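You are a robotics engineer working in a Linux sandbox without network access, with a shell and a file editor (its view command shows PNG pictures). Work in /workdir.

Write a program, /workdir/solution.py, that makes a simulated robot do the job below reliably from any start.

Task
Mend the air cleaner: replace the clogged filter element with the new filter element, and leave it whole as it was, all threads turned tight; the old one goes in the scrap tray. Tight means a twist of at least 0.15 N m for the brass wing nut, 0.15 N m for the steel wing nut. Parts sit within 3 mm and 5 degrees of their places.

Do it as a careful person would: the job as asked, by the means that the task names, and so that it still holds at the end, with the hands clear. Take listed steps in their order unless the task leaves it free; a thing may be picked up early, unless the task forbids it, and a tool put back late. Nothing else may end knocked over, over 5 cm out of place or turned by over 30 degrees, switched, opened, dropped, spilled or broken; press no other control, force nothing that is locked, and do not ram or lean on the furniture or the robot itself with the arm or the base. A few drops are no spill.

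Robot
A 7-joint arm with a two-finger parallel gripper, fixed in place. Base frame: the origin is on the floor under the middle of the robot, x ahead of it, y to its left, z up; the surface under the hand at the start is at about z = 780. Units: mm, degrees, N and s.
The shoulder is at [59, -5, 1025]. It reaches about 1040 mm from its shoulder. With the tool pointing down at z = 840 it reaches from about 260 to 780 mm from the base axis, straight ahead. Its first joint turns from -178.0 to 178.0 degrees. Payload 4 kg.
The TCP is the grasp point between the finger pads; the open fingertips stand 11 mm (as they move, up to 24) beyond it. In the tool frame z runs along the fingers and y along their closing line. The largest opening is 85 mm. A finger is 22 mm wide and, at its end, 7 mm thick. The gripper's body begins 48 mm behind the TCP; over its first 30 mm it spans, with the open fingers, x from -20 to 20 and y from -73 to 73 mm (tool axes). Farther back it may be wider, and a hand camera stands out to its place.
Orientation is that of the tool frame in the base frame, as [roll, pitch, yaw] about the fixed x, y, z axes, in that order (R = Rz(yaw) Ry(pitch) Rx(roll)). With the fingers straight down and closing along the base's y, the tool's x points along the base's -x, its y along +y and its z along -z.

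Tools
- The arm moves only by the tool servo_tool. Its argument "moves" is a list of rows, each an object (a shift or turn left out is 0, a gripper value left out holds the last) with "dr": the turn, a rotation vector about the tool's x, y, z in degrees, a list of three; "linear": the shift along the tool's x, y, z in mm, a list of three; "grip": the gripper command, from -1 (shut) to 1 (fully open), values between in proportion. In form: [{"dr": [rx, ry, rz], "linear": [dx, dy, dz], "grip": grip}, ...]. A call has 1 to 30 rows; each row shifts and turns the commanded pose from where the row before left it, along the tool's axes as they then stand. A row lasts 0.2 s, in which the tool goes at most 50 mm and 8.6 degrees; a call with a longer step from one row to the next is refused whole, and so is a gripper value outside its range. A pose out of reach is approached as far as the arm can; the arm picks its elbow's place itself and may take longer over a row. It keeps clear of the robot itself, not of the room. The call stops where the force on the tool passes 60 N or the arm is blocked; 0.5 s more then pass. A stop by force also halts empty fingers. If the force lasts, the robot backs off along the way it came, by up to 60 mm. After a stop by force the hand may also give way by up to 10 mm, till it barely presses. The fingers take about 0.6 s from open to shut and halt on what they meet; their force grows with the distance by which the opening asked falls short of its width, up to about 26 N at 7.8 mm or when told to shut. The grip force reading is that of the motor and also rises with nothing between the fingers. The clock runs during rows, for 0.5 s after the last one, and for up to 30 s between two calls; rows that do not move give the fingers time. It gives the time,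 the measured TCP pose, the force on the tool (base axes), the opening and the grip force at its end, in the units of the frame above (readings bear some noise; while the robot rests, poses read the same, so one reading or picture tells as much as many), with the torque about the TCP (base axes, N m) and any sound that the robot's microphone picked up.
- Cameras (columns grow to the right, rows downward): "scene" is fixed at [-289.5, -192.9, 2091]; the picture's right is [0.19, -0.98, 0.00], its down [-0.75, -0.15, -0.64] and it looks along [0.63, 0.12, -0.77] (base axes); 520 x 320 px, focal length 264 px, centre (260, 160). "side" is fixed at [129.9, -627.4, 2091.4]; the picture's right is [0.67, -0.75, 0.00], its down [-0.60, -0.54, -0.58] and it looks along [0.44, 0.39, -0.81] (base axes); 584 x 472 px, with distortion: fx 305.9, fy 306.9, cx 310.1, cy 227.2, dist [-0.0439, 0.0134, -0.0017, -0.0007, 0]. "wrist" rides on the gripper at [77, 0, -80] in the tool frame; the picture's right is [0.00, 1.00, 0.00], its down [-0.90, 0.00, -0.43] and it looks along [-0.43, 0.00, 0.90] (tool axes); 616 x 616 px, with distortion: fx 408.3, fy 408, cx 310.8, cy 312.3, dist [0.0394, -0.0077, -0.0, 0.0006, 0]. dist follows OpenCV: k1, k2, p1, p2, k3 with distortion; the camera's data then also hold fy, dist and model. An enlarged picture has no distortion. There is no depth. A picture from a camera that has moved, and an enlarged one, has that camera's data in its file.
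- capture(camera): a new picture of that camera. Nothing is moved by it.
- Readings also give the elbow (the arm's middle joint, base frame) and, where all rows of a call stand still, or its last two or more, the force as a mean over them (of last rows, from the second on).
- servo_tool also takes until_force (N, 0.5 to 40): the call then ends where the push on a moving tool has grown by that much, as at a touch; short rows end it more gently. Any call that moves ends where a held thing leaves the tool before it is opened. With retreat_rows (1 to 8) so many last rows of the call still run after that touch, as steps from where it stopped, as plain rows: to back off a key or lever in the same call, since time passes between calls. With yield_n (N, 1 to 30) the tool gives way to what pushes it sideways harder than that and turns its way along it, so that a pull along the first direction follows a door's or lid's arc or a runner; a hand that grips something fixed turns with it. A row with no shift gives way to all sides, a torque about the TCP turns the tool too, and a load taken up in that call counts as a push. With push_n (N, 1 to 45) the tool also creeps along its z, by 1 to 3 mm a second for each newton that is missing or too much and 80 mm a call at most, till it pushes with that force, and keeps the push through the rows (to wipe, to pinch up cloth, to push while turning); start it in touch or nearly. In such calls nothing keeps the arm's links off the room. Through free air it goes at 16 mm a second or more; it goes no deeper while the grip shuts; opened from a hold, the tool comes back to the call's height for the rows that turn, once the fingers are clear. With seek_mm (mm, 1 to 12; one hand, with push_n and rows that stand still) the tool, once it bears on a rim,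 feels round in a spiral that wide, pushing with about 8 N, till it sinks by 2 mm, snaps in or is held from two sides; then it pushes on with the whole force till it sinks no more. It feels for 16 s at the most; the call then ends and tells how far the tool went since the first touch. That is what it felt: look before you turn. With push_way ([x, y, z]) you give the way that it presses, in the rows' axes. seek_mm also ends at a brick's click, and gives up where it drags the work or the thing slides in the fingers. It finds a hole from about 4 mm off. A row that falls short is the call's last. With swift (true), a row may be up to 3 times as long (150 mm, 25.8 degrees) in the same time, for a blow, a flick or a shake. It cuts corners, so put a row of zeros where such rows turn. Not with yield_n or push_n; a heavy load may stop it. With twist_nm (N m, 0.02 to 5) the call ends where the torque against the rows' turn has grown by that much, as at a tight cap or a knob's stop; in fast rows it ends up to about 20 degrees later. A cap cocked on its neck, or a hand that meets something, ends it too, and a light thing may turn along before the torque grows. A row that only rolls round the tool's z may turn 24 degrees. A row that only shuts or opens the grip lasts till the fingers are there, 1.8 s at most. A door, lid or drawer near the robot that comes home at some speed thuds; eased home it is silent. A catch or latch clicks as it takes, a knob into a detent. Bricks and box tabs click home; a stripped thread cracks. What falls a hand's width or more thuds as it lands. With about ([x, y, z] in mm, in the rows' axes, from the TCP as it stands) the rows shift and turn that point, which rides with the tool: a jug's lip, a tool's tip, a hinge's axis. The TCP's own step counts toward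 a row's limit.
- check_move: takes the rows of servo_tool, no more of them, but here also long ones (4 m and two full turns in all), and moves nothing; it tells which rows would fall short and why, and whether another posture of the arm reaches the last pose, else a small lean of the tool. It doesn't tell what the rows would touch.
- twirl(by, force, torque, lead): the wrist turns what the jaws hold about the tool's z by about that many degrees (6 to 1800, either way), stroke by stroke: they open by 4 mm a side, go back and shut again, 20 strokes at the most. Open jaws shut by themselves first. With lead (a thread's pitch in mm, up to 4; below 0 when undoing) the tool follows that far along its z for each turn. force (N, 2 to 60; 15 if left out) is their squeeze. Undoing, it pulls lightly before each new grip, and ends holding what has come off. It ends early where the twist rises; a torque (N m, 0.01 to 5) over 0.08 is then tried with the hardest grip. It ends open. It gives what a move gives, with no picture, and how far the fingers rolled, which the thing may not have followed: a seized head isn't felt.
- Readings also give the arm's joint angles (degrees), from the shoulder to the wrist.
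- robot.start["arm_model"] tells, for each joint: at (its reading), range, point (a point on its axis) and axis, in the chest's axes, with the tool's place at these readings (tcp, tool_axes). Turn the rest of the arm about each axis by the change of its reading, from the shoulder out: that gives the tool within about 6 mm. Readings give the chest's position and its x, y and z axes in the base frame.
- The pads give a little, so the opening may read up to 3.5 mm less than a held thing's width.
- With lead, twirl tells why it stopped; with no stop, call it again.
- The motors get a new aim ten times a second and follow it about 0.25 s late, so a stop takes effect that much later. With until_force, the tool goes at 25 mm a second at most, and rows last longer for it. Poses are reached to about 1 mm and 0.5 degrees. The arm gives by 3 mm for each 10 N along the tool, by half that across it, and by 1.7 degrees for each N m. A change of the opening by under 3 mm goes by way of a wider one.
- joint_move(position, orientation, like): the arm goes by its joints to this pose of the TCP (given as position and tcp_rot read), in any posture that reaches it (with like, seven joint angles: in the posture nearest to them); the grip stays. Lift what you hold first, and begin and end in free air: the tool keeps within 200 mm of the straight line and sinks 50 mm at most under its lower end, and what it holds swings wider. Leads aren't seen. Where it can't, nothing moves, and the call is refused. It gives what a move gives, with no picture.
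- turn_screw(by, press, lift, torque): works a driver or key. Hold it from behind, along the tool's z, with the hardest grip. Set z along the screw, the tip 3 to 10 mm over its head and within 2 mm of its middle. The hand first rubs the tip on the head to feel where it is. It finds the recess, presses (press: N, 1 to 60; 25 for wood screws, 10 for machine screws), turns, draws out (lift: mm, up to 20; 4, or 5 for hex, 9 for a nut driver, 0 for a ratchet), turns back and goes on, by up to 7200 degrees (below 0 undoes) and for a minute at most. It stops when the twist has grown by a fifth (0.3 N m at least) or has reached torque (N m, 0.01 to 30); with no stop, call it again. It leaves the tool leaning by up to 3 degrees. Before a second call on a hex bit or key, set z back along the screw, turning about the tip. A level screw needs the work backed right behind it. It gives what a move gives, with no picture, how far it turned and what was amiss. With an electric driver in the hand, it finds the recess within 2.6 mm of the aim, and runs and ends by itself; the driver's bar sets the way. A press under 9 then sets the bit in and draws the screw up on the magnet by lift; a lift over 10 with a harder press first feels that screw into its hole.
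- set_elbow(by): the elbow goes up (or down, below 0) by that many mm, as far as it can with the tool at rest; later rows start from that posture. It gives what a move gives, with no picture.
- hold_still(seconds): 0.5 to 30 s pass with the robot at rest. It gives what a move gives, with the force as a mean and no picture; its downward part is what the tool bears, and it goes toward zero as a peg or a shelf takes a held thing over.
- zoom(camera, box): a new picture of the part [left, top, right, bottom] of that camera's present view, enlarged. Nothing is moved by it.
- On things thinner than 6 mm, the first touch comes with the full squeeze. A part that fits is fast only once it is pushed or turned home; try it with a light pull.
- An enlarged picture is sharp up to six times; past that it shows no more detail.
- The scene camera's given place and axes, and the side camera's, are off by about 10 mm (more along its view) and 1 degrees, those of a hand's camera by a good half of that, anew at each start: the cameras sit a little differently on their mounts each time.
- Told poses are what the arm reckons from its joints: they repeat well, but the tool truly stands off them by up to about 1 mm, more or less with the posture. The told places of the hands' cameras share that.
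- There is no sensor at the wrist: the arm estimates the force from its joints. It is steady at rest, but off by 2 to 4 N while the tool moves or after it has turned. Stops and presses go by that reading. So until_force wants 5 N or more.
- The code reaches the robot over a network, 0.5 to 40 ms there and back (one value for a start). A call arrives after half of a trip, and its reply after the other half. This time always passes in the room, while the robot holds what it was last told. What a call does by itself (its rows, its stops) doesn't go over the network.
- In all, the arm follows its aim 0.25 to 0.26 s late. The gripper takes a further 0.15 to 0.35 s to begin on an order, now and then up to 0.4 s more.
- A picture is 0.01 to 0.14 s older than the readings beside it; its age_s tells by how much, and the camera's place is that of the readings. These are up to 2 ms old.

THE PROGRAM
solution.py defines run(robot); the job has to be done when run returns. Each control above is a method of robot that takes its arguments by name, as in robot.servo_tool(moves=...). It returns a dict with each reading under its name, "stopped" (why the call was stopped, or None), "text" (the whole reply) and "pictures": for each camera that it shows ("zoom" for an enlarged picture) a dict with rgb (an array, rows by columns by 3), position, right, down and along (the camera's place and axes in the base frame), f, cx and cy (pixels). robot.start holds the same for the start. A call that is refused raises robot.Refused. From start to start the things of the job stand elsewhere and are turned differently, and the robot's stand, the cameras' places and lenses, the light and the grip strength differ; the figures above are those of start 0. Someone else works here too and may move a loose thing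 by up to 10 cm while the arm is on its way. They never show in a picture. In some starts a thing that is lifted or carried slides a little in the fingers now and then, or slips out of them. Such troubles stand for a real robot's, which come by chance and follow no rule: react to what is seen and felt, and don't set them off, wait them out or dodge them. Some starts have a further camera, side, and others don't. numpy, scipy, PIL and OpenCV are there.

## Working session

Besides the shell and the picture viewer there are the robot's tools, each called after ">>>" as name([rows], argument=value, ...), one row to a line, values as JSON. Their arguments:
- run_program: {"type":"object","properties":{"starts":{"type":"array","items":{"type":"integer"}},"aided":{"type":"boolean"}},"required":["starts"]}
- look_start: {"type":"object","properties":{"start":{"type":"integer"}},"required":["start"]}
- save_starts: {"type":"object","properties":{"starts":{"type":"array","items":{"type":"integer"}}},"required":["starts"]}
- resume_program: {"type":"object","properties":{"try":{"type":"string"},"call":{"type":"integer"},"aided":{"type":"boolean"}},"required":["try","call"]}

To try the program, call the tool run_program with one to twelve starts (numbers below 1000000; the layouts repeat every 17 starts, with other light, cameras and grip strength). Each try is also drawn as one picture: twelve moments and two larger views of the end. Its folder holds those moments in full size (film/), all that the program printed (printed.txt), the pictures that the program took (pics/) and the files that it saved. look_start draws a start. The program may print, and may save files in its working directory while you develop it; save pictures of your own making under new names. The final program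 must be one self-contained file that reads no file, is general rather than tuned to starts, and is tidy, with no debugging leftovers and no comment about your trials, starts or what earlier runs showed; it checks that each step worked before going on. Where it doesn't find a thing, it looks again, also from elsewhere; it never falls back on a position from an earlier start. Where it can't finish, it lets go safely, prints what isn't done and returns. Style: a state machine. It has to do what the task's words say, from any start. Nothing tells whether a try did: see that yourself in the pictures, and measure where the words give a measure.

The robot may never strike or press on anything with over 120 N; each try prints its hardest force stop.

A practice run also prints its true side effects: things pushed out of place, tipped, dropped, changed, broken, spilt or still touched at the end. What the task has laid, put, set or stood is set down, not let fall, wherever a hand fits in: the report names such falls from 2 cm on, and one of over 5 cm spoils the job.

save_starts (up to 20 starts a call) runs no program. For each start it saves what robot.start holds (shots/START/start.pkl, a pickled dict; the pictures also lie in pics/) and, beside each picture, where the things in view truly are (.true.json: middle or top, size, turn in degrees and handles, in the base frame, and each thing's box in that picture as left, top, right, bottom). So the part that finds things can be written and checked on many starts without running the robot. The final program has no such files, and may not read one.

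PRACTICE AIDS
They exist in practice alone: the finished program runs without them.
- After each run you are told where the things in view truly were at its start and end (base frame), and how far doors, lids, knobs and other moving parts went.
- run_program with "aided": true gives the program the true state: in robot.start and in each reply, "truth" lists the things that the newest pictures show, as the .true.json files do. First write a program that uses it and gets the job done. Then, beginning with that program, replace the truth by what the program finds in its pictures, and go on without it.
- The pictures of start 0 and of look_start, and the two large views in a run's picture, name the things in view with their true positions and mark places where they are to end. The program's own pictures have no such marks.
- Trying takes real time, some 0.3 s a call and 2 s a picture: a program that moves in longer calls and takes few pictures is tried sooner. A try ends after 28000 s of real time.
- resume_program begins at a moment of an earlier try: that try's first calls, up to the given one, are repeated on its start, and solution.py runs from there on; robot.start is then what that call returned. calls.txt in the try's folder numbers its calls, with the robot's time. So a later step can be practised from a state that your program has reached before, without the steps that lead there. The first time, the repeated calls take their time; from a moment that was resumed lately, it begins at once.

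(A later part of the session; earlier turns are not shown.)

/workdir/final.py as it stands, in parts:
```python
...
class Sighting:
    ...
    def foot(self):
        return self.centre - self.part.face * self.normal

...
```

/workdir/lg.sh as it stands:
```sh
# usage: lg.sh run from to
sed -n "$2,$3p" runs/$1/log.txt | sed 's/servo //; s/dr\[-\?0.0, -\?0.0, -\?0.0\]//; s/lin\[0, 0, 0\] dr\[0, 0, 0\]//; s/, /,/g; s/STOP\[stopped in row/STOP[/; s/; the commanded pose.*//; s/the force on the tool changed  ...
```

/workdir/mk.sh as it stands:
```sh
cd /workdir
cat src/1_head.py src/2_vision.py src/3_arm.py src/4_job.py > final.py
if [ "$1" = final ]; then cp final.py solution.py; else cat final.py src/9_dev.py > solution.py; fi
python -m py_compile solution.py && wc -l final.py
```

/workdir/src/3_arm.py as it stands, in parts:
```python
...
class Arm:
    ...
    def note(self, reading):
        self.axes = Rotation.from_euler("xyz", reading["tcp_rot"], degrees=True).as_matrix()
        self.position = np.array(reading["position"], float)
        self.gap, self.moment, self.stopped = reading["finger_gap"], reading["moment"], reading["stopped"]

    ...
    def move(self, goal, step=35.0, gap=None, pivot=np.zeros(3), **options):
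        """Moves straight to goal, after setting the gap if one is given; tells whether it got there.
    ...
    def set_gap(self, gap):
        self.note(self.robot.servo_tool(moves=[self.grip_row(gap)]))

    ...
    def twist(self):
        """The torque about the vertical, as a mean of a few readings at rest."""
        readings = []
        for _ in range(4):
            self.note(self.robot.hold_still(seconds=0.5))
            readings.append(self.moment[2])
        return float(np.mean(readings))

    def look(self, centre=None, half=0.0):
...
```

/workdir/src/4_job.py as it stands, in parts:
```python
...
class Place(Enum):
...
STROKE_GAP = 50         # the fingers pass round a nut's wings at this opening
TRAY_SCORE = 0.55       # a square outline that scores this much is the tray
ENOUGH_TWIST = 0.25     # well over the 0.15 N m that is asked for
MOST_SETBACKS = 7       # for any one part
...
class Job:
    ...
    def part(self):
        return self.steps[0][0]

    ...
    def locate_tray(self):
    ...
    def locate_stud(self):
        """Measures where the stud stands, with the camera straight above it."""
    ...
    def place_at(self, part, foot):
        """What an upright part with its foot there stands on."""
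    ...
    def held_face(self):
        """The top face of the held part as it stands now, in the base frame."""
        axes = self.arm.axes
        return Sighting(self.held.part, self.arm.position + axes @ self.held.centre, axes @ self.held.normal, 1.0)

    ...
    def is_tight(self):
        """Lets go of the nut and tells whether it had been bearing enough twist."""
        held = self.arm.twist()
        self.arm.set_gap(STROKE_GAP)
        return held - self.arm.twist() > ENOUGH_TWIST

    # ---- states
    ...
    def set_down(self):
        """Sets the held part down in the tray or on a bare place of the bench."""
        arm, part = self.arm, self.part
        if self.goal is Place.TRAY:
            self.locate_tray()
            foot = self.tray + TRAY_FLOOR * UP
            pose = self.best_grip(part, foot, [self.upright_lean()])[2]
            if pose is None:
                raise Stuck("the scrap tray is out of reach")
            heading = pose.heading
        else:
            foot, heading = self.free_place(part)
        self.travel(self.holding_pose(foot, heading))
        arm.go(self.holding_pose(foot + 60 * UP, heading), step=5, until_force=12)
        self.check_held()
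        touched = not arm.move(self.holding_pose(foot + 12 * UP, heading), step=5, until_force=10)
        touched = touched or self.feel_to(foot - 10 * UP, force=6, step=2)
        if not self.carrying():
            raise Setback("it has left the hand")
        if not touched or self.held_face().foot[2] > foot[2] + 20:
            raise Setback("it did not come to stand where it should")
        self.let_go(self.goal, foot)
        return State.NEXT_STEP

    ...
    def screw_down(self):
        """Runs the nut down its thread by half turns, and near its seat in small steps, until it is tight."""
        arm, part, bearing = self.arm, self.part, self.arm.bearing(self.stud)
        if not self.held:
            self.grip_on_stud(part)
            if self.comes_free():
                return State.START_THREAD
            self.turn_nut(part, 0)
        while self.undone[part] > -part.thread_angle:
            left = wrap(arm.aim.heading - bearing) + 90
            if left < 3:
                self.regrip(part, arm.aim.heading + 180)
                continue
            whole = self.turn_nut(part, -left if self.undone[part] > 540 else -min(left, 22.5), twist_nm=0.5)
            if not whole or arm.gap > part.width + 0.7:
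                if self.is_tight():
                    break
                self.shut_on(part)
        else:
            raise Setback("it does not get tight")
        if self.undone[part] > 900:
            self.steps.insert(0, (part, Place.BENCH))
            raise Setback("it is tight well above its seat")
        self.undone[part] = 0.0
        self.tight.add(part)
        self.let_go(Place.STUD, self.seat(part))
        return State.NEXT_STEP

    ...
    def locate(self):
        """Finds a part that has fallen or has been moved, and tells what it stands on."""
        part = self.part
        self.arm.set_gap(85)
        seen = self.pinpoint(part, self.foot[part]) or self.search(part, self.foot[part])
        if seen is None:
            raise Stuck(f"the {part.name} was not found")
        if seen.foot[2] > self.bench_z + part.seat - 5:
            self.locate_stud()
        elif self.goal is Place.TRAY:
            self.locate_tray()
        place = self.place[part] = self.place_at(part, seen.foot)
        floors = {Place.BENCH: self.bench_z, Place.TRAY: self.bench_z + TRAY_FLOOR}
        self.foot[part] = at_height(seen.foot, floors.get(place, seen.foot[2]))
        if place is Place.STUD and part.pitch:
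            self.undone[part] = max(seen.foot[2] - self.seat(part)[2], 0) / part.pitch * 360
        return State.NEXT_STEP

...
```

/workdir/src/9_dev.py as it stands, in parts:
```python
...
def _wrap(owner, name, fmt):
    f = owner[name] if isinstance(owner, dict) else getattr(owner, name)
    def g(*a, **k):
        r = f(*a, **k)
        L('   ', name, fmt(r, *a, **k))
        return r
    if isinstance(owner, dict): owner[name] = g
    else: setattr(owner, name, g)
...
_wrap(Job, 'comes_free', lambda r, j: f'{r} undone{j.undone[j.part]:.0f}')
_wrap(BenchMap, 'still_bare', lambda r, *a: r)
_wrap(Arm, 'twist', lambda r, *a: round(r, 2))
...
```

```bash
cd /workdir && sh lg.sh 021_start21 752 812 190; echo; sh lg.sh 021_start25 436 490 190
```

```text
 find_part red cover foot[ 549.64 -262.96 780.2 ] tilt0.0 sup0.70 w0
 note_grip None [-0.11 -0.07 9.9 ] sup0.70 lean0.0 loose[-0.7 -0.09 10.44][-0.03 -0. -1. ]
#434 t831 n6 lin[0.0,0.0,-26.4] {uf14} p[549.2,-262.6,908.6] r[-179.9,0.0,-28.3] F[-2.2,0.2,-3.1] Mz-0.06 gap45.6 -1,-0 
 TRUE red cover [549.0,-263.0] 805.0 -123.0 0
== FIT 02:25:30 red cover call 434 bench 780.2 stud [ 460.2 -388.5 780.2]
#435 t833 n7 lin[0.0,0.0,-155.0] p[548.9,-262.5,1063.6] r[-179.9,0.1,-28.2] F[-2.2,-0.4,-0.5] Mz0.04 gap45.6 -0,0 
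 TRUE red cover [549.0,-263.0] 959.0 -123.0 0
#436 t835 n5 lin[-78.2,139.8,-0.1] dr[0.0,0.0,15.9] p[404.8,-333.6,1063.4] r[-179.8,-0.1,-44.0] F[-1.7,-0.4,-2.5] Mz0.02 gap45.6 3,1 
 TRUE red cover [405.0,-334.0] 959.0 -139.0 0
#437 zoom pic88 [198,0,417,218]
 find_part dish of the housing foot[ 460.28 -388.41 780.2 ] tilt0.0 sup0.79 w0
#438 zoom pic89 [255,70,358,173]
 find_part stud foot[ 460.43 -388.7 780.2 ] tilt0.0 sup0.89 w0
#439 t836 n3 lin[78.0,1.1,-0.1] p[460.5,-388.6,1063.2] r[-179.9,0.0,-44.0] F[-2.3,-1.3,0.3] Mz-0.05 gap45.6 3,2 
 TRUE red cover [461.0,-389.0] 959.0 -139.0 0
#440 zoom pic90 [109,199,495,586]
 check_held True [-0.11 -0.07 9.9 ] sup0.70 lean0.0 loose[-0.7 -0.09 10.44][-0.03 -0. -1. ]
#441 t837 n3 lin[0.0,0.0,12.9] {uf10} p[460.7,-388.6,1050.8] r[-179.9,0.0,-43.9] F[1.4,2.1,0.9] Mz0.02 gap45.6 3,2 
 TRUE red cover [461.0,-389.0] 947.0 -139.0 0
#442 t844 n30 lin[0.0,0.0,116.9] {uf9} p[460.3,-388.3,948.5] r[-180.0,-0.3,-44.0] F[0.4,-0.3,-1.7] Mz0.0 gap45.6 4,2 STOP[ 30: force
 TRUE red cover [460.0,-390.0] 844.0 -139.0 1
#443 t861 n2 {'push_n': 12,'seek_mm': 3,'push_way': [-0.0052359638314195805,1.222980050563649e-16,0.999986292247427]} p[458.0,-388.0,948.4] r[179.6,-1.3,-41.9] F[6.2,3.5,6.6] Mz-0.01 gap45.6
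 TRUE red cover [459.0,-390.0] 843.0 -137.0 2
#444 t862 n4 lin[-0.3,-0.1,14.3] {uf9} p[458.4,-387.5,948.1] r[179.3,-1.7,-42.7] F[-1.3,-1.8,-0.7] Mz-0.03 gap45.6 4,3 STOP[ 4: force
 TRUE red cover [459.0,-390.0] 842.0 -138.0 2
#445 t879 n2 {'push_n': 12,'seek_mm': 3,'push_way': [-0.029666244085110767,-0.012211623645957868,0.999485262627625]} p[458.5,-386.7,947.4] r[179.1,-2.5,-42.9] F[-0.3,0.2,2.1] Mz0.11 gap45.6 
 TRUE red cover [460.0,-390.0] 841.0 -139.0 3
#446 t880 n4 lin[-0.6,-0.2,13.4] {uf9} p[458.5,-386.8,947.4] r[179.1,-2.2,-42.4] F[0.5,0.8,1.0] Mz-0.04 gap45.6 4,3 STOP[ 3: force
 TRUE red cover [459.0,-390.0] 841.0 -138.0 2
!! Setback it stops 5.4 mm over its seat
== TAKE_STOCK 02:26:58 red cover call 446 bench 780.2 stud [ 460.43 -388.7 780.2 ]
#447 t886 n24 lin[5.1,1.8,-116.5] {uf15} p[458.0,-387.9,1064.9] r[179.1,-2.3,-42.4] F[2.2,-0.9,-0.3] Mz-0.03 gap45.6 5,3 
 TRUE red cover [459.0,-391.0] 959.0 -138.0 2
== FIT 02:27:06 red cover call 447 bench 780.2 stud [ 460.43 -388.7 780.2 ]
#448 t887 n3 lin[-74.7,-2.1,-2.2] dr[0.9,-2.5,1.2] p[404.5,-334.8,1064.9] r[-179.8,0.4,-43.7] F[1.5,-1.7,-0.3] Mz-0.08 gap45.6 5,2 
 TRUE red cover [404.0,-335.0] 961.0 -139.0 0
#449 zoom pic91 [197,0,416,219]
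 find_part dish of the housing foot[ 460.51 -388.24 780.2 ] tilt0.0 sup0.88 w0
#450 zoom pic92 [253,69,356,172]
 TRUE red cover [405.0,-335.0] 961.0 -139.0 0
 find_part stud foot[ 460.12 -388.48 780.2 ] tilt0.0 sup0.86 w0
#451 t888 n3 lin[77.3,1.0,0.0] p[460.1,-390.0,1064.9] r[-179.8,0.5,-43.7] F[2.1,0.1,-0.7] Mz0.1 gap45.6 6,3 
 TRUE red cover [460.0,-390.0] 961.0 -139.0 1
#452 zoom pic93 [109,199,496,586]
 check_held True [-0.11 -0.07 9.9 ] sup0.70 lean0.0 loose[-0.7 -0.09 10.44][-0.03 -0. -1. ]
#453 t890 n3 lin[-0.1,-0.2,13.1] {uf10} p[460.2,-389.2,1051.6] r[-179.8,0.4,-43.7] F[-0.8,0.2,0.1] Mz-0.15 gap45.6 6,3 
 TRUE red cover [460.0,-389.0] 947.0 -139.0 0
#454 t896 n30 lin[0.0,0.0,117.1] {uf9} p[460.0,-389.0,942.1] r[-179.8,0.3,-43.7] F[-2.2,-1.8,2.1] Mz0.15 gap45.6 5,3 STOP[ 30: force
 TRUE red cover [460.0,-390.0] 838.0 -139.0 0
#455 t897 n1 g[64] p[460.1,-389.1,942.2] r[-179.8,0.3,-43.7] F[-2.2,-1.9,1.0] Mz0.2 gap64.0 5,3 
 TRUE red cover [460.0,-390.0] 838.0 -140.0 0
#456 t899 n3 lin[0.0,0.0,-45.0] p[460.0,-388.6,987.0] r[-179.8,0.3,-43.7] F[-1.9,-2.0,-0.8] Mz-0.11 gap64.0 6,3 
#457 zoom pic94 [144,162,464,481]
 find_part red cover foot[ 460.26 -389.24 838.2 ] tilt0.0 sup0.51 w0
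== FETCH 02:27:22 steel wing nut call 457 bench 780.2 stud [ 460.12 -388.48 780.2 ]
#458 t901 n7 lin[-195.1,-89.1,2.9] dr[0.0,0.0,-11.3] p[363.5,-196.3,984.8] r[-180.0,0.1,-32.2] F[0.4,-0.9,1.3] Mz0.04 gap64.0 1,1 
#459 zoom pic95 [198,0,413,214]
 find_part steel wing nut foot[ 430.19 -238.5 780.2 ] tilt0.0 sup0.74 w132
#460 t902 n4 lin[78.1,-7.3,0.5] dr[0.0,0.0,15.2] g[42] p[430.7,-238.5,983.8] r[-179.9,0.4,-47.3] F[-2.4,0.2,0.6] Mz0.23 gap42.0 4,-13 
#461 t909 n28 lin[-0.1,0.1,136.4] {uf12} p[429.7,-238.1,846.6] r[-179.9,0.3,-47.2] F[0.9,-2.7,0.8] Mz-0.05 gap42.0 4,-11 
#462 zoom pic96 [210,239,396,425]

#242 zoom pic51 [162,0,447,284]
 find_part new filter element foot[ 613.08 -297.22 780.5 ] tilt0.0 sup0.97 w0
#243 t500 n4 lin[77.3,-1.3,0.0] dr[0.0,0.0,-0.1] g[70] p[614.3,-299.2,984.0] r[179.8,-0.1,-28.4] F[-1.6,0.5,-1.3] Mz0.1 gap70.0 6,2 
#244 t505 n21 lin[-1.6,-0.9,100.6] {uf12} p[612.5,-297.9,883.4] r[179.9,-0.2,-28.4] F[2.8,0.1,4.3] Mz0.01 gap70.0 6,2 
#245 zoom pic52 [179,229,414,464]
 find_part new filter element foot[ 612.38 -298.22 780.5 ] tilt0.0 sup0.98 w0
#246 t506 n2 lin[-0.1,1.1,15.0] g[64] p[612.2,-298.4,868.6] r[179.9,-0.2,-28.4] F[1.9,-0.2,1.0] Mz0.03 gap64.0 6,3 
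#247 t508 n6 lin[0.0,-0.0,27.0] {uf10} p[612.0,-298.5,841.4] r[179.9,-0.2,-28.4] F[-0.4,1.2,2.2] Mz0.1 gap64.0 6,3 
#248 t509 n1 g[0] p[611.9,-298.5,841.4] r[179.9,-0.2,-28.4] F[-1.1,1.1,2.3] Mz0.06 gap45.5 6,3 
 TRUE new filter element [612.0,-298.0] 780.0 37.0 0
#249 zoom pic53 [146,285,435,574]
 find_part new filter element foot[ 612.03 -298.93 780.5 ] tilt0.0 sup0.92 w0
 note_grip None [0.31 0.29 5.9 ] sup0.92 lean0.0 loose[-0.19 0.26 6.47][ 0.01 0.01 -1. ]
#250 t511 n5 lin[0.0,0.0,-24.9] {uf14} p[612.2,-298.5,867.4] r[179.9,-0.2,-28.4] F[1.4,-2.7,-1.8] Mz0.0 gap45.5 6,3 
 TRUE new filter element [613.0,-298.0] 806.0 37.0 0
== FIT 02:17:54 new filter element call 250 bench 780.5 stud [ 530.07 -459.73 780.5 ]
#251 t513 n7 lin[0.0,0.0,-155.0] p[612.5,-299.4,993.2] r[-179.9,-0.4,-28.4] F[0.8,-2.3,-2.0] Mz-0.04 gap0.0 6,2 STOP[ 7: the held thing left the tool
 TRUE new filter element [616.0,-281.0] 780.0 49.0 0
!! Setback a move was stopped in row 7: the held thing left the tool
== TAKE_STOCK 02:17:55 new filter element call 251 bench 780.5 stud [ 530.07 -459.73 780.5 ]
#252 t514 n1 g[64] p[612.2,-298.9,990.8] r[-179.9,-0.2,-28.4] F[0.4,0.3,-3.7] Mz0.02 gap64.0 6,2 
== LOCATE 02:17:55 new filter element call 252 bench 780.5 stud [ 530.07 -459.73 780.5 ]
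#253 t516 n1 g[85] p[612.2,-298.8,990.8] r[-179.9,-0.2,-28.4] F[0.3,0.0,-3.7] Mz-0.01 gap84.8 6,2 
#254 t517 n3 lin[-76.9,0.6,8.3] dr[-0.1,-0.4,0.0] p[544.5,-262.7,982.0] r[179.8,0.0,-28.4] F[1.9,-2.4,-0.9] Mz-0.04 gap84.8 6,2 
#255 zoom pic54 [159,0,451,292]
 find_part new filter element foot[ 616.05 -281.05 780.5 ] tilt0.0 sup0.89 w0
#256 t518 n2 lin[-4.1,34.7,-2.0] dr[0.0,0.0,-1.6] p[524.7,-291.4,984.7] r[-179.9,0.2,-26.6] F[2.9,-0.7,-1.8] Mz0.02 gap84.8 6,8 
#257 zoom pic55 [98,0,308,210]
 find_part new filter element foot[ 615.79 -281.05 780.5 ] tilt0.0 sup0.91 w0
 find_part new filter element foot[ 615.91 -280.85 779.52] tilt0.0 sup0.87 w0
 pinpoint new filter element foot[ 615.91 -280.85 779.52] tilt0.0 sup0.87 w0
== FETCH 02:18:00 new filter element call 257 bench 780.5 stud [ 530.07 -459.73 780.5 ]
#258 t520 n2 lin[-0.2,-50.1,0.0] p[546.3,-247.4,984.2] r[179.8,0.3,-26.7] F[0.4,-2.8,-0.8] Mz-0.16 gap84.8 5,2 
#259 zoom pic56 [157,0,447,290]
 find_part new filter element foot[ 616.13 -280.82 780.5 ] tilt0.0 sup0.98 w0
#260 t522 n4 lin[77.1,-0.8,-0.0] g[70] p[616.2,-281.0,984.3] r[179.9,0.3,-26.6] F[0.9,-1.6,-2.2] Mz-0.09 gap70.0 6,2 
#261 t526 n21 lin[-0.0,-0.0,101.0] {uf12} p[615.9,-281.0,882.7] r[179.9,0.3,-26.6] F[-0.4,2.3,1.0] Mz0.01 gap70.0 5,3 
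#262 zoom pic57 [180,228,416,464]
 find_part new filter element foot[ 615.9 -281.62 780.5 ] tilt0.0 sup0.99 w0
#263 t528 n2 lin[0.2,0.8,14.9] g[64] p[615.3,-281.5,868.5] r[179.9,0.2,-26.6] F[0.4,1.7,-1.0] Mz-0.04 gap64.0 5,3 
#264 t530 n6 lin[0.1,-0.0,27.0] {uf10} p[615.2,-282.1,841.2] r[179.9,0.3,-26.6] F[-1.2,-1.9,2.5] Mz0.1 gap64.0 5,3 
#265 t530 n1 lin[0.3,-0.5,-0.0] p[616.2,-281.6,841.2] r[179.9,0.3,-26.6] F[-0.8,-2.1,0.5] Mz0.17 gap64.0 5,3 
#266 t532 n1 g[0] p[616.2,-281.5,840.9] r[179.9,0.3,-26.6] F[0.3,-1.6,1.2] Mz0.18 gap44.5 5,3 
#267 zoom pic58 [148,288,437,577]
 find_part new filter element foot[ 615.84 -281.67 780.5 ] tilt0.0 sup0.90 w0
 note_grip None [-0.22 0.29 5.4 ] sup0.90 lean0.0 loose[-0.75 0.25 5.99][ 0.01 0.01 -1. ]
#268 t534 n5 lin[0.0,0.0,-24.4] {uf14} p[616.0,-281.6,866.6] r[179.9,0.2,-26.6] F[-1.0,0.4,-1.0] Mz-0.08 gap44.5 5,3 
 TRUE new filter element [616.0,-281.0] 805.0 49.0 0
== FIT 02:18:11 new filter element call 268 bench 780.5 stud [ 530.07 -459.73 780.5 ]
#269 t536 n7 lin[0.0,0.0,-155.0] p[615.9,-281.8,1019.8] r[179.9,0.4,-26.6] F[0.2,0.9,-0.6] Mz-0.19 gap44.5 6,2 
 TRUE new filter element [616.0,-281.0] 959.0 49.0 0
#270 t537 n6 lin[-46.8,181.8,-0.2] dr[0.0,0.0,17.6] p[475.3,-405.6,1020.8] r[180.0,0.2,-44.4] F[1.3,0.2,0.5] Mz-0.14 gap44.5 10,4 
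 TRUE new filter element [475.0,-405.0] 960.0 31.0 0
#271 zoom pic59 [173,0,445,272]
 find_part dish of the housing foot[ 530.33 -459.97 780.5 ] tilt0.0 sup0.97 w0
```

```bash
cd /workdir && sh lg.sh 021_start30 138 192 190; for s in 18 25 21 26 30 31 32 33; do echo "--- $s"; grep -n "push_n" runs/021_start$s/log.txt | cut -c1-10,150-400; done
```

```text
 find_part steel wing nut foot[ 600.22 -319.28 941.54] tilt0.0 sup0.80 w30
 note_grip None [-1.01 0.01 13.26] sup0.80 lean0.0 loose[-3.28 -0.05 16.12][ 0.01 0. -1. ]
#82 t180 n1 lin[0.9,0.1,0.5] p[601.0,-317.3,963.5] r[179.9,0.0,59.2] F[-1.4,2.6,-1.3] Mz-0.06 gap18.0 -11,86 
 TRUE steel wing nut [601.0,-318.0] 940.0 -118.0 0
#83 t181 n2 lin[0.0,0.0,-7.5] {uf14} p[601.6,-317.5,971.8] r[179.8,-0.1,59.2] F[0.2,-0.3,0.3] Mz0.08 gap18.0 -11,86 
 TRUE steel wing nut [601.0,-318.0] 948.0 -118.0 0
== SET_DOWN 02:13:00 steel wing nut call 83 bench 780.0 stud [ 600.77 -318.47 780. ]
 parking_place (array([ 559.04,-168.32, 780. ]),np.float64(-18.62586040871904))
#84 t182 n1 lin[0.0,0.0,-11.7] p[601.2,-317.4,982.5] r[179.9,-0.1,59.2] F[1.5,-1.3,-1.2] Mz0.12 gap18.0 -11,86 
 TRUE steel wing nut [601.0,-318.0] 959.0 -118.0 0
#85 t185 n11 lin[-31.0,-190.3,-0.2] dr[0.0,0.0,78.1] p[487.1,-142.9,982.8] r[180.0,-0.4,-18.9] F[-1.4,-1.7,-1.7] Mz0.01 gap0.0 4,1 heard: thud
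 TRUE steel wing nut [509.0,-177.0] 780.0 -169.0 0
#86 capture pic21 
 still_bare False
 parking_place (array([ 439.04,-300.32, 780. ]),np.float64(-38.37487278903538))
#87 t186 n5 lin[-47.0,144.9,-0.2] dr[0.0,0.0,19.7] p[487.3,-143.2,982.9] r[-179.9,-0.2,-18.7] F[-0.7,-1.0,-0.6] Mz0.14 gap0.0 4,2 STOP[ 1: the held thing left the tool
!! Setback a move was stopped in row 1: the held thing left the tool
== TAKE_STOCK 02:13:06 steel wing nut call 87 bench 780.0 stud [ 600.77 -318.47 780. ]
#88 t187 n1 g[36] p[487.3,-143.1,982.9] r[-179.9,-0.2,-18.7] F[-2.2,-1.0,-1.1] Mz0.09 gap36.0 4,2 
== LOCATE 02:13:06 steel wing nut call 88 bench 780.0 stud [ 600.77 -318.47 780. ]
#89 t188 n1 g[85] p[487.3,-143.1,982.9] r[-179.9,-0.2,-18.7] F[-1.5,-0.5,-1.5] Mz0.08 gap85.2 4,2 
#90 t190 n3 lin[-76.3,-0.6,-1.3] dr[-0.1,-0.2,-0.2] p[415.5,-117.8,984.0] r[-179.9,-0.4,-18.7] F[1.0,-1.6,-1.3] Mz-0.1 gap85.2 4,1 
#91 zoom pic22 [204,17,410,223]
 find_part steel wing nut NONE
 pinpoint None
#92 t192 n4 lin[59.2,0.1,-106.9] dr[0.0,25.0,0.0] p[454.7,-131.2,1100.5] r[179.8,-25.2,-18.6] F[-2.0,-1.0,0.4] Mz0.19 gap85.2 3,-1 
#93 capture pic23 
 find_part steel wing nut foot[ 510.41 -177.04 780. ] tilt0.0 sup0.95 w10
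#94 t195 n4 lin[-38.8,21.0,108.7] dr[-0.6,-25.0,2.8] p[439.7,-148.0,984.3] r[179.9,0.1,-21.3] F[1.1,0.1,-1.3] Mz0.09 gap85.2 6,2 
#95 zoom pic24 [201,11,411,221]
 find_part steel wing nut foot[ 509.51 -177.43 780. ] tilt0.0 sup0.61 w10
#96 t196 n2 lin[-0.7,50.6,0.0] dr[0.0,0.0,0.1] p[420.3,-195.6,984.3] r[-179.9,0.0,-21.4] F[0.2,-1.6,-1.1] Mz0.13 gap85.2 8,10 
#97 zoom pic25 [150,47,301,197]
 find_part steel wing nut foot[ 509.88 -176.4 775. ] tilt0.0 sup0.73 w10
 find_part steel wing nut foot[ 509.46 -177.57 780.89] tilt0.0 sup0.69 w10
 pinpoint steel wing nut foot[ 509.46 -177.57 780.89] tilt0.0 sup0.69 w10
== TAKE_OFF 02:13:16 red cover call 97 bench 780.0 stud [ 600.77 -318.47 780. ]
#98 t199 n8 lin[215.5,34.1,0.0] dr[0.0,0.0,9.0] g[70] p[600.9,-318.2,984.6] r[180.0,0.3,-30.6] F[0.4,-1.2,-2.4] Mz0.16 gap70.4 10,3 
#99 zoom pic26 [149,167,464,483]
 find_part red cover foot[ 601.18 -318.39 838. ] tilt0.0 sup0.63 w0
#100 t201 n2 lin[0.3,-0.2,16.6] g[64] p[600.9,-318.0,967.2] r[-179.9,-0.2,-30.5] F[0.1,0.7,-1.8] Mz0.14 gap64.4 10,4 
#101 t202 n6 lin[0.1,0.0,27.0] {uf10} p[600.8,-318.0,940.6] r[-179.9,-0.2,-30.6] F[0.1,-2.1,2.1] Mz-0.01 gap64.4 10,4 
#102 t204 n1 g[0] p[601.4,-318.3,942.0] r[180.0,-0.3,-30.5] F[-1.7,0.1,3.6] Mz-0.02 gap44.4 10,4 
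 TRUE red cover [602.0,-318.0] 838.0 -135.0 0
#103 zoom pic27 [111,197,500,586]
 find_part red cover foot[ 601.68 -318.45 838. ] tilt0.0 sup0.41 w0
 note_grip None [ 0.29 -0.01 10. ] sup0.41 lean0.0 loose[-1.09 -0.27 11.9 ][ 0.02 -0.01 -1. ]
#104 t205 n1 lin[-0.7,0.4,-1.5] p[600.4,-317.7,942.2] r[180.0,-0.1,-30.5] F[-0.1,-0.2,1.4] Mz-0.01 gap44.4 10,4 
 TRUE red cover [601.0,-318.0] 838.0 -135.0 0
#105 t210 n23 lin[0.0,0.0,-111.0] {uf14} p[600.2,-318.7,1051.9] r[180.0,0.0,-30.5] F[-0.2,0.0,-1.7] Mz0.05 gap44.4 10,3 
 TRUE red cover [600.0,-318.0] 948.0 -135.0 0
== SET_DOWN 02:13:29 red cover call 105 bench 780.0 stud [ 600.77 -318.47 780. ]
 parking_place (array([ 439.04,-288.32, 780. ]),np.float64(-37.243022216587676))
#106 t211 n1 lin[0.0,0.0,-11.0] p[599.7,-318.1,1063.0] r[180.0,0.0,-30.5] F[1.2,-1.8,-1.9] Mz0.04 gap44.4 10,2 
 TRUE red cover [600.0,-318.0] 959.0 -135.0 0
--- 18
--- 25
--- 21
464:#263 s1103]} p[454.5, -385.0, 902.0] r[-179.4, -24.7, -44.2] F[-0.5, 3.5, 0.2] Mz-0.23 gap46.0 J3,7 -6,-4 STOP[stopped in row 2: it sank and bears again, or is held from two sides; the commanded pose is now the measured one] the tool went since the first to
773:#443 s47427]} p[458.0, -388.0, 948.4] r[179.6, -1.3, -41.9] F[6.2, 3.5, 6.6] Mz-0.01 gap45.6 J3,7 4,4  the tool went since the first touch: [-2.2, 0.0, 0.0]
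777:#445 s7625]} p[458.5, -386.7, 947.4] r[179.1, -2.5, -42.9] F[-0.3, 0.2, 2.1] Mz0.11 gap45.6 J3,7 4,3  the tool went since the first touch: [-0.4, 0.6, -0.2]
841:#476 s74269]} p[459.2, -389.5, 962.2] r[179.3, -0.6, 46.4] F[0.8, -0.8, 0.7] Mz-0.12 gap18.1 J3,7 -14,85 STOP[stopped in row 2: it sank and bears again, or is held from two sides; the commanded pose is now the measured one] the tool went since the first tou
--- 26
--- 30
496:#277 s48]} p[594.9, -314.3, 901.1] r[179.8, -25.3, -31.2] F[1.9, -2.4, -0.6] Mz-0.04 gap46.1 J3,7 7,5 STOP[stopped in row 2: it sank and bears again, or is held from two sides; the commanded pose is now the measured one] the tool went since the first touch:
617:#345 s8952]} p[601.5, -317.7, 932.2] r[179.9, 0.1, 59.5] F[-2.7, -2.6, 2.0] Mz0.03 gap17.2 J3,7 -10,86 STOP[stopped in row 2: it sank and bears again, or is held from two sides; the commanded pose is now the measured one] the tool went since the first touch
--- 31
--- 32
--- 33
```

```bash
cd /workdir && cp -r src src_v2 && python - <<'P'
import re
def sub(f,a,b):
    s=open(f).read(); assert s.count(a)==1,(f,a,s.count(a)); open(f,'w').write(s.replace(a,b))
sub('src/3_arm.py','''        """The torque about the vertical, as a mean of a few readings at rest."""
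        readings = []
        for _ in range(4):
            self.note(self.robot.hold_still(seconds=0.5))
            readings.append(self.moment[2])
        return float(np.mean(readings))
''','''        """Creeps 9 degrees clockwise and gives the mean of the torque that the hand meets."""
        readings = []
        for _ in range(6):
            self.move(replace(self.aim, heading=self.aim.heading - 1.5))
            readings.append(self.moment[2])
        return float(np.mean(readings[2:]))
''')
sub('src/4_job.py','''        """Lets go of the nut and tells whether it had been bearing enough twist."""
        held = self.arm.twist()
        self.arm.set_gap(STROKE_GAP)
        return held - self.arm.twist() > ENOUGH_TWIST
''','''        """Tells whether the nut bears enough twist, measured against the same creep with open fingers."""
        arm = self.arm
        start = arm.aim
        held = arm.twist()
        arm.move(start, gap=STROKE_GAP)
        return held - arm.twist() > ENOUGH_TWIST
''')
sub('src/4_job.py','ENOUGH_TWIST = 0.25     # well over','ENOUGH_TWIST = 0.3      # well over')
sub('src/4_job.py','''        if seen.foot[2] > self.bench_z + part.seat - 5:
            self.locate_stud()
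        elif self.goal is Place.TRAY:
            self.locate_tray()
''','''        if self.goal is Place.TRAY:
            self.locate_tray()
        if self.place_at(part, seen.foot) is Place.ASTRAY:
            with suppress(Stuck):
                self.locate_stud()
''')
sub('src/4_job.py','twist_nm=0.5)','twist_nm=0.45)')
sub('src/9_dev.py',"_wrap(BenchMap,","_wrap(Job, 'feel_to', lambda r, j, *a, **k: f'{r} foot{j.held_face().foot}')\n_wrap(BenchMap,")
P
sh mk.sh
```

```text
1378 final.py
```

>>> run_program(starts=[100,101,102,103,104,105,106,107,108,109,110,111])

```text
start 100: the program ran to its end; ended at 1010 s after 540 calls; force stops 0; side effects: none; picture: runs/022_start100/film.png
truly, at the start (base frame, mm): new filter element middle [611.0, -174.0, 807.0], turned -5.0 degrees; red cover middle [566.0, -353.0, 885.0], turned -135.0 degrees; steel wing nut middle [566.0, -353.0, 942.0], turned -135.0 degrees; air scrap top [424.0, -481.0, 784.0], turned -135.0 degrees
truly, at the end (base frame, mm): new filter element middle [566.0, -353.0, 865.0], turned -23.0 degrees; red cover middle [567.0, -353.0, 885.0], turned -136.0 degrees; steel wing nut middle [566.0, -353.0, 942.0], turned 172.0 degrees; clogged filter element middle [423.0, -484.0, 811.0], turned -153.0 degrees; air scrap top [424.0, -481.0, 784.0], turned -135.0 degrees; air cleaner housing middle [566.0, -353.0, 861.0], turned -136.0 degrees; scrap tray middle [424.0, -481.0, 795.0], turned -135.0 degrees; clay plant pot middle [827.0, -474.0, 850.0], turned -135.0 degrees; clay plant pot middle [665.0, -636.0, 850.0], turned -135.0 degrees
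Done: the new element is in, both nuts are tight and the old element is in the scrap tray.
calls 540 pics 97 cpu 23

start 101: the program ran to its end; ended at 1057 s after 555 calls; force stops 0; side effects: none; picture: runs/022_start101/film.png
truly, at the start (base frame, mm): new filter element middle [591.0, -300.0, 807.0], turned 31.0 degrees; red cover middle [460.0, -460.0, 885.0], turned -135.0 degrees; steel wing nut middle [460.0, -460.0, 942.0], turned -135.0 degrees; air scrap top [318.0, -587.0, 784.0], turned -135.0 degrees
truly, at the end (base frame, mm): new filter element middle [459.0, -460.0, 865.0], turned 14.0 degrees; red cover middle [458.0, -459.0, 885.0], turned -134.0 degrees; steel wing nut middle [459.0, -459.0, 942.0], turned -40.0 degrees; clogged filter element middle [310.0, -583.0, 811.0], turned -152.0 degrees; air scrap top [318.0, -587.0, 784.0], turned -135.0 degrees; air cleaner housing middle [459.0, -459.0, 861.0], turned -137.0 degrees; scrap tray middle [318.0, -587.0, 795.0], turned -135.0 degrees; clay plant pot middle [721.0, -580.0, 850.0], turned -135.0 degrees; clay plant pot middle [559.0, -742.0, 850.0], turned -135.0 degrees
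Setback with the red cover: it stops 6.4 mm over its seat.
Done: the new element is in, both nuts are tight and the old element is in the scrap tray.
calls 555 pics 101 cpu 25

start 102: the program ran to its end; ended at 1018 s after 564 calls; force stops 0; side effects: none; picture: runs/022_start102/film.png
truly, at the start (base frame, mm): new filter element middle [504.0, -196.0, 807.0], turned -98.0 degrees; red cover middle [354.0, -353.0, 885.0], turned -135.0 degrees; steel wing nut middle [354.0, -353.0, 942.0], turned -135.0 degrees; air scrap top [212.0, -481.0, 784.0], turned -135.0 degrees; pot of mint middle [585.0, 14.0, 871.0], turned -129.0 degrees; pot of mint middle [729.0, -131.0, 870.0], turned -159.0 degrees
truly, at the end (base frame, mm): new filter element middle [354.0, -353.0, 865.0], turned -125.0 degrees; red cover middle [354.0, -354.0, 885.0], turned -135.0 degrees; steel wing nut middle [353.0, -353.0, 942.0], turned -24.0 degrees; clogged filter element middle [207.0, -473.0, 811.0], turned -157.0 degrees; air scrap top [212.0, -481.0, 784.0], turned -135.0 degrees; air cleaner housing middle [353.0, -353.0, 861.0], turned -135.0 degrees; scrap tray middle [212.0, -481.0, 795.0], turned -135.0 degrees; clay plant pot middle [615.0, -474.0, 850.0], turned -135.0 degrees; clay plant pot middle [453.0, -636.0, 850.0], turned -135.0 degrees
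Setback with the brass wing nut: a move was stopped in row 2: the held thing left the tool.
Done: the new element is in, both nuts are tight and the old element is in the scrap tray.
calls 564 pics 100 cpu 29

start 103: the program ran to its end; ended at 1018 s after 562 calls; force stops 0; side effects: none; picture: runs/022_start103/film.png
truly, at the start (base frame, mm): new filter element middle [367.0, -221.0, 807.0], turned 120.0 degrees; red cover middle [460.0, -318.0, 885.0], turned -135.0 degrees; steel wing nut middle [460.0, -318.0, 942.0], turned -135.0 degrees; air scrap top [318.0, -445.0, 784.0], turned -135.0 degrees; scrap tray middle [318.0, -445.0, 795.0], turned -135.0 degrees; air cleaner housing middle [460.0, -318.0, 861.0], turned -135.0 degrees
truly, at the end (base frame, mm): new filter element middle [460.0, -319.0, 865.0], turned 130.0 degrees; red cover middle [461.0, -319.0, 885.0], turned -135.0 degrees; steel wing nut middle [460.0, -318.0, 942.0], turned -10.0 degrees; clogged filter element middle [310.0, -439.0, 811.0], turned -157.0 degrees; air scrap top [318.0, -445.0, 784.0], turned -135.0 degrees; air cleaner housing middle [460.0, -318.0, 861.0], turned -135.0 degrees; scrap tray middle [318.0, -445.0, 795.0], turned -135.0 degrees; clay plant pot middle [721.0, -438.0, 850.0], turned -135.0 degrees; clay plant pot middle [559.0, -601.0, 850.0], turned -135.0 degrees
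Setback with the new filter element: it is not where it was.
Done: the new element is in, both nuts are tight and the old element is in the scrap tray.
calls 562 pics 107 cpu 34

start 104: the program ran to its end; ended at 999 s after 535 calls; force stops 0; side effects: none; picture: runs/022_start104/film.png
truly, at the start (base frame, mm): new filter element middle [665.0, -178.0, 807.0], turned 143.0 degrees; red cover middle [566.0, -283.0, 885.0], turned -135.0 degrees; steel wing nut middle [566.0, -283.0, 942.0], turned -135.0 degrees; air scrap top [424.0, -410.0, 784.0], turned -135.0 degrees; air cleaner housing middle [566.0, -283.0, 861.0], turned -135.0 degrees
truly, at the end (base frame, mm): new filter element middle [566.0, -282.0, 865.0], turned 107.0 degrees; red cover middle [566.0, -284.0, 885.0], turned -135.0 degrees; steel wing nut middle [566.0, -283.0, 942.0], turned 159.0 degrees; clogged filter element middle [425.0, -410.0, 811.0], turned -153.0 degrees; air scrap top [424.0, -410.0, 784.0], turned -135.0 degrees; air cleaner housing middle [566.0, -283.0, 861.0], turned -135.0 degrees; scrap tray middle [424.0, -410.0, 795.0], turned -135.0 degrees; clay plant pot middle [827.0, -403.0, 850.0], turned -135.0 degrees; clay plant pot middle [665.0, -566.0, 850.0], turned -135.0 degrees
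Setback with the steel wing nut: it has left the hand.
Done: the new element is in, both nuts are tight and the old element is in the scrap tray.
calls 535 pics 98 cpu 24

start 105: the program ran to its end; ended at 1021 s after 548 calls; force stops 0; side effects: none; picture: runs/022_start105/film.png
truly, at the start (base frame, mm): new filter element middle [402.0, -265.0, 807.0], turned 45.0 degrees; red cover middle [495.0, -353.0, 885.0], turned -135.0 degrees; steel wing nut middle [495.0, -353.0, 942.0], turned -135.0 degrees; air scrap top [354.0, -481.0, 784.0], turned -135.0 degrees
truly, at the end (base frame, mm): new filter element middle [496.0, -354.0, 865.0], turned 44.0 degrees; red cover middle [494.0, -354.0, 885.0], turned -135.0 degrees; steel wing nut middle [495.0, -354.0, 942.0], turned 168.0 degrees; clogged filter element middle [350.0, -475.0, 811.0], turned -155.0 degrees; air scrap top [354.0, -481.0, 784.0], turned -135.0 degrees; air cleaner housing middle [495.0, -354.0, 861.0], turned -135.0 degrees; scrap tray middle [354.0, -481.0, 795.0], turned -135.0 degrees; clay plant pot middle [757.0, -474.0, 850.0], turned -135.0 degrees; clay plant pot middle [594.0, -636.0, 850.0], turned -135.0 degrees
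Setback with the retaining plate: it is not where it was.
Done: the new element is in, both nuts are tight and the old element is in the scrap tray.
calls 548 pics 103 cpu 27

start 106: the program ran to its end; ended at 316 s after 197 calls; force stops 0; side effects: none; picture: runs/022_start106/film.png
truly, at the start (base frame, mm): new filter element middle [561.0, -74.0, 807.0], turned -140.0 degrees; red cover middle [460.0, -389.0, 885.0], turned -135.0 degrees; steel wing nut middle [460.0, -389.0, 942.0], turned -135.0 degrees; air scrap top [318.0, -516.0, 784.0], turned -135.0 degrees
truly, at the end (base frame, mm): new filter element middle [561.0, -74.0, 807.0], turned -140.0 degrees; white retaining plate middle [460.0, -389.0, 897.0], turned -135.0 degrees; red cover middle [461.0, -389.0, 885.0], turned -135.0 degrees; steel wing nut middle [431.0, -240.0, 790.0], turned 148.0 degrees; air scrap top [318.0, -516.0, 784.0], turned -135.0 degrees; air cleaner housing middle [460.0, -389.0, 861.0], turned -135.0 degrees; scrap tray middle [318.0, -516.0, 795.0], turned -135.0 degrees; clay plant pot middle [721.0, -509.0, 850.0], turned -135.0 degrees; clay plant pot middle [559.0, -672.0, 850.0], turned -135.0 degrees; pot of mint middle [835.0, -166.0, 870.0], turned -159.0 degrees
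Setback with the red cover: it is not seen between the fingers.
Setback with the red cover: it is not seen between the fingers.
Setback with the red cover: it is not seen between the fingers.
Setback with the red cover: it is not seen between the fingers.
Setback with the red cover: it is not seen between the fingers.
Setback with the red cover: it is not seen between the fingers.
Setback with the red cover: it is not seen between the fingers.
Setback with the red cover: it is not seen between the fingers.
Not done: the red cover to the bench.
calls 197 pics 53 cpu 22

start 107: the program ran to its end; ended at 1046 s after 559 calls; force stops 0; side effects: none; picture: runs/022_start107/film.png
truly, at the start (base frame, mm): new filter element middle [578.0, -178.0, 807.0], turned -56.0 degrees; red cover middle [495.0, -424.0, 885.0], turned -135.0 degrees; steel wing nut middle [495.0, -424.0, 942.0], turned -135.0 degrees; air scrap top [354.0, -551.0, 784.0], turned -135.0 degrees
truly, at the end (base frame, mm): new filter element middle [495.0, -424.0, 865.0], turned 32.0 degrees; red cover middle [495.0, -424.0, 885.0], turned -135.0 degrees; steel wing nut middle [495.0, -424.0, 942.0], turned 166.0 degrees; clogged filter element middle [347.0, -545.0, 811.0], turned -153.0 degrees; air scrap top [354.0, -551.0, 784.0], turned -135.0 degrees; air cleaner housing middle [495.0, -424.0, 861.0], turned -135.0 degrees; scrap tray middle [354.0, -551.0, 795.0], turned -135.0 degrees; clay plant pot middle [757.0, -544.0, 850.0], turned -135.0 degrees; clay plant pot middle [594.0, -707.0, 850.0], turned -135.0 degrees
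Setback with the new filter element: it is not where it was.
Done: the new element is in, both nuts are tight and the old element is in the scrap tray.
calls 559 pics 107 cpu 35

start 108: the program ran to its end; ended at 1054 s after 598 calls; force stops 0; side effects: none; picture: runs/022_start108/film.png
truly, at the start (base frame, mm): new filter element middle [538.0, -136.0, 807.0], turned -173.0 degrees; red cover middle [424.0, -353.0, 885.0], turned -135.0 degrees; steel wing nut middle [424.0, -353.0, 942.0], turned -135.0 degrees; air scrap top [283.0, -481.0, 784.0], turned -135.0 degrees
truly, at the end (base frame, mm): new filter element middle [424.0, -353.0, 865.0], turned 159.0 degrees; red cover middle [423.0, -353.0, 885.0], turned -135.0 degrees; steel wing nut middle [424.0, -353.0, 942.0], turned -24.0 degrees; clogged filter element middle [282.0, -478.0, 811.0], turned -156.0 degrees; air scrap top [283.0, -481.0, 784.0], turned -135.0 degrees; air cleaner housing middle [424.0, -353.0, 861.0], turned -135.0 degrees; scrap tray middle [283.0, -481.0, 795.0], turned -135.0 degrees; clay plant pot middle [686.0, -474.0, 850.0], turned -135.0 degrees; clay plant pot middle [523.0, -636.0, 850.0], turned -135.0 degrees
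Setback with the steel wing nut: it does not come up.
Done: the new element is in, both nuts are tight and the old element is in the scrap tray.
calls 598 pics 111 cpu 31

start 109: the program ran to its end; ended at 536 s after 391 calls; force stops 0; side effects: none; picture: runs/022_start109/film.png
truly, at the start (base frame, mm): new filter element middle [673.0, -237.0, 807.0], turned 38.0 degrees; red cover middle [495.0, -353.0, 885.0], turned -135.0 degrees; steel wing nut middle [495.0, -353.0, 942.0], turned -135.0 degrees; air scrap top [354.0, -481.0, 784.0], turned -135.0 degrees
truly, at the end (base frame, mm): new filter element middle [673.0, -237.0, 807.0], turned 38.0 degrees; foam sleeve middle [495.0, -355.0, 864.0], turned -135.0 degrees; white retaining plate middle [496.0, -354.0, 897.0], turned -135.0 degrees; red cover middle [343.0, -324.0, 827.0], turned -158.0 degrees; brass wing nut middle [495.0, -353.0, 913.0], turned -135.0 degrees; steel wing nut middle [466.0, -203.0, 790.0], turned 153.0 degrees; air scrap top [354.0, -481.0, 784.0], turned -135.0 degrees; air cleaner housing middle [495.0, -353.0, 861.0], turned -135.0 degrees; scrap tray middle [354.0, -481.0, 795.0], turned -135.0 degrees; clay plant pot middle [757.0, -474.0, 850.0], turned -135.0 degrees; clay plant pot middle [594.0, -636.0, 850.0], turned -135.0 degrees; pot of mint middle [871.0, -130.0, 870.0], turned -159.0 degrees
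Setback with the red cover: it has left the hand.
Setback with the brass wing nut: it is not seen on the stud.
Setback with the brass wing nut: it does not come up.
Setback with the brass wing nut: it does not come up.
Setback with the brass wing nut: it does not come up.
Setback with the brass wing nut: it does not come up.
Setback with the brass wing nut: it does not come up.
Setback with the brass wing nut: it does not come up.
Setback with the brass wing nut: it does not come up.
Not done: the brass wing nut to the bench.
calls 391 pics 114 cpu 43

start 110: the program ran to its end; ended at 985 s after 537 calls; force stops 0; side effects: none; picture: runs/022_start110/film.png
truly, at the start (base frame, mm): new filter element middle [613.0, -297.0, 807.0], turned 37.0 degrees; red cover middle [530.0, -460.0, 885.0], turned -135.0 degrees; steel wing nut middle [530.0, -460.0, 942.0], turned -135.0 degrees; air scrap top [389.0, -587.0, 784.0], turned -135.0 degrees
truly, at the end (base frame, mm): new filter element middle [532.0, -460.0, 865.0], turned 25.0 degrees; red cover middle [531.0, -460.0, 885.0], turned -139.0 degrees; steel wing nut middle [531.0, -459.0, 942.0], turned 142.0 degrees; clogged filter element middle [392.0, -587.0, 811.0], turned -151.0 degrees; air scrap top [389.0, -587.0, 784.0], turned -135.0 degrees; air cleaner housing middle [531.0, -459.0, 861.0], turned -139.0 degrees; scrap tray middle [389.0, -587.0, 795.0], turned -135.0 degrees; clay plant pot middle [792.0, -580.0, 850.0], turned -135.0 degrees; clay plant pot middle [629.0, -742.0, 850.0], turned -135.0 degrees
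Done: the new element is in, both nuts are tight and the old element is in the scrap tray.
calls 537 pics 100 cpu 26

start 111: the program ran to its end; ended at 979 s after 536 calls; force stops 0; side effects: none; picture: runs/022_start111/film.png
truly, at the start (base frame, mm): new filter element middle [396.0, -181.0, 807.0], turned -17.0 degrees; red cover middle [495.0, -283.0, 885.0], turned -135.0 degrees; steel wing nut middle [495.0, -283.0, 942.0], turned -135.0 degrees; air scrap top [354.0, -410.0, 784.0], turned -135.0 degrees
truly, at the end (base frame, mm): new filter element middle [494.0, -281.0, 865.0], turned -23.0 degrees; red cover middle [494.0, -282.0, 885.0], turned -138.0 degrees; steel wing nut middle [495.0, -282.0, 942.0], turned 155.0 degrees; clogged filter element middle [352.0, -412.0, 811.0], turned -157.0 degrees; air scrap top [354.0, -410.0, 784.0], turned -135.0 degrees; air cleaner housing middle [495.0, -282.0, 861.0], turned -136.0 degrees; scrap tray middle [354.0, -410.0, 795.0], turned -135.0 degrees; clay plant pot middle [757.0, -403.0, 850.0], turned -135.0 degrees; clay plant pot middle [594.0, -566.0, 850.0], turned -135.0 degrees
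Done: the new element is in, both nuts are tight and the old element is in the scrap tray.
calls 536 pics 97 cpu 23
```

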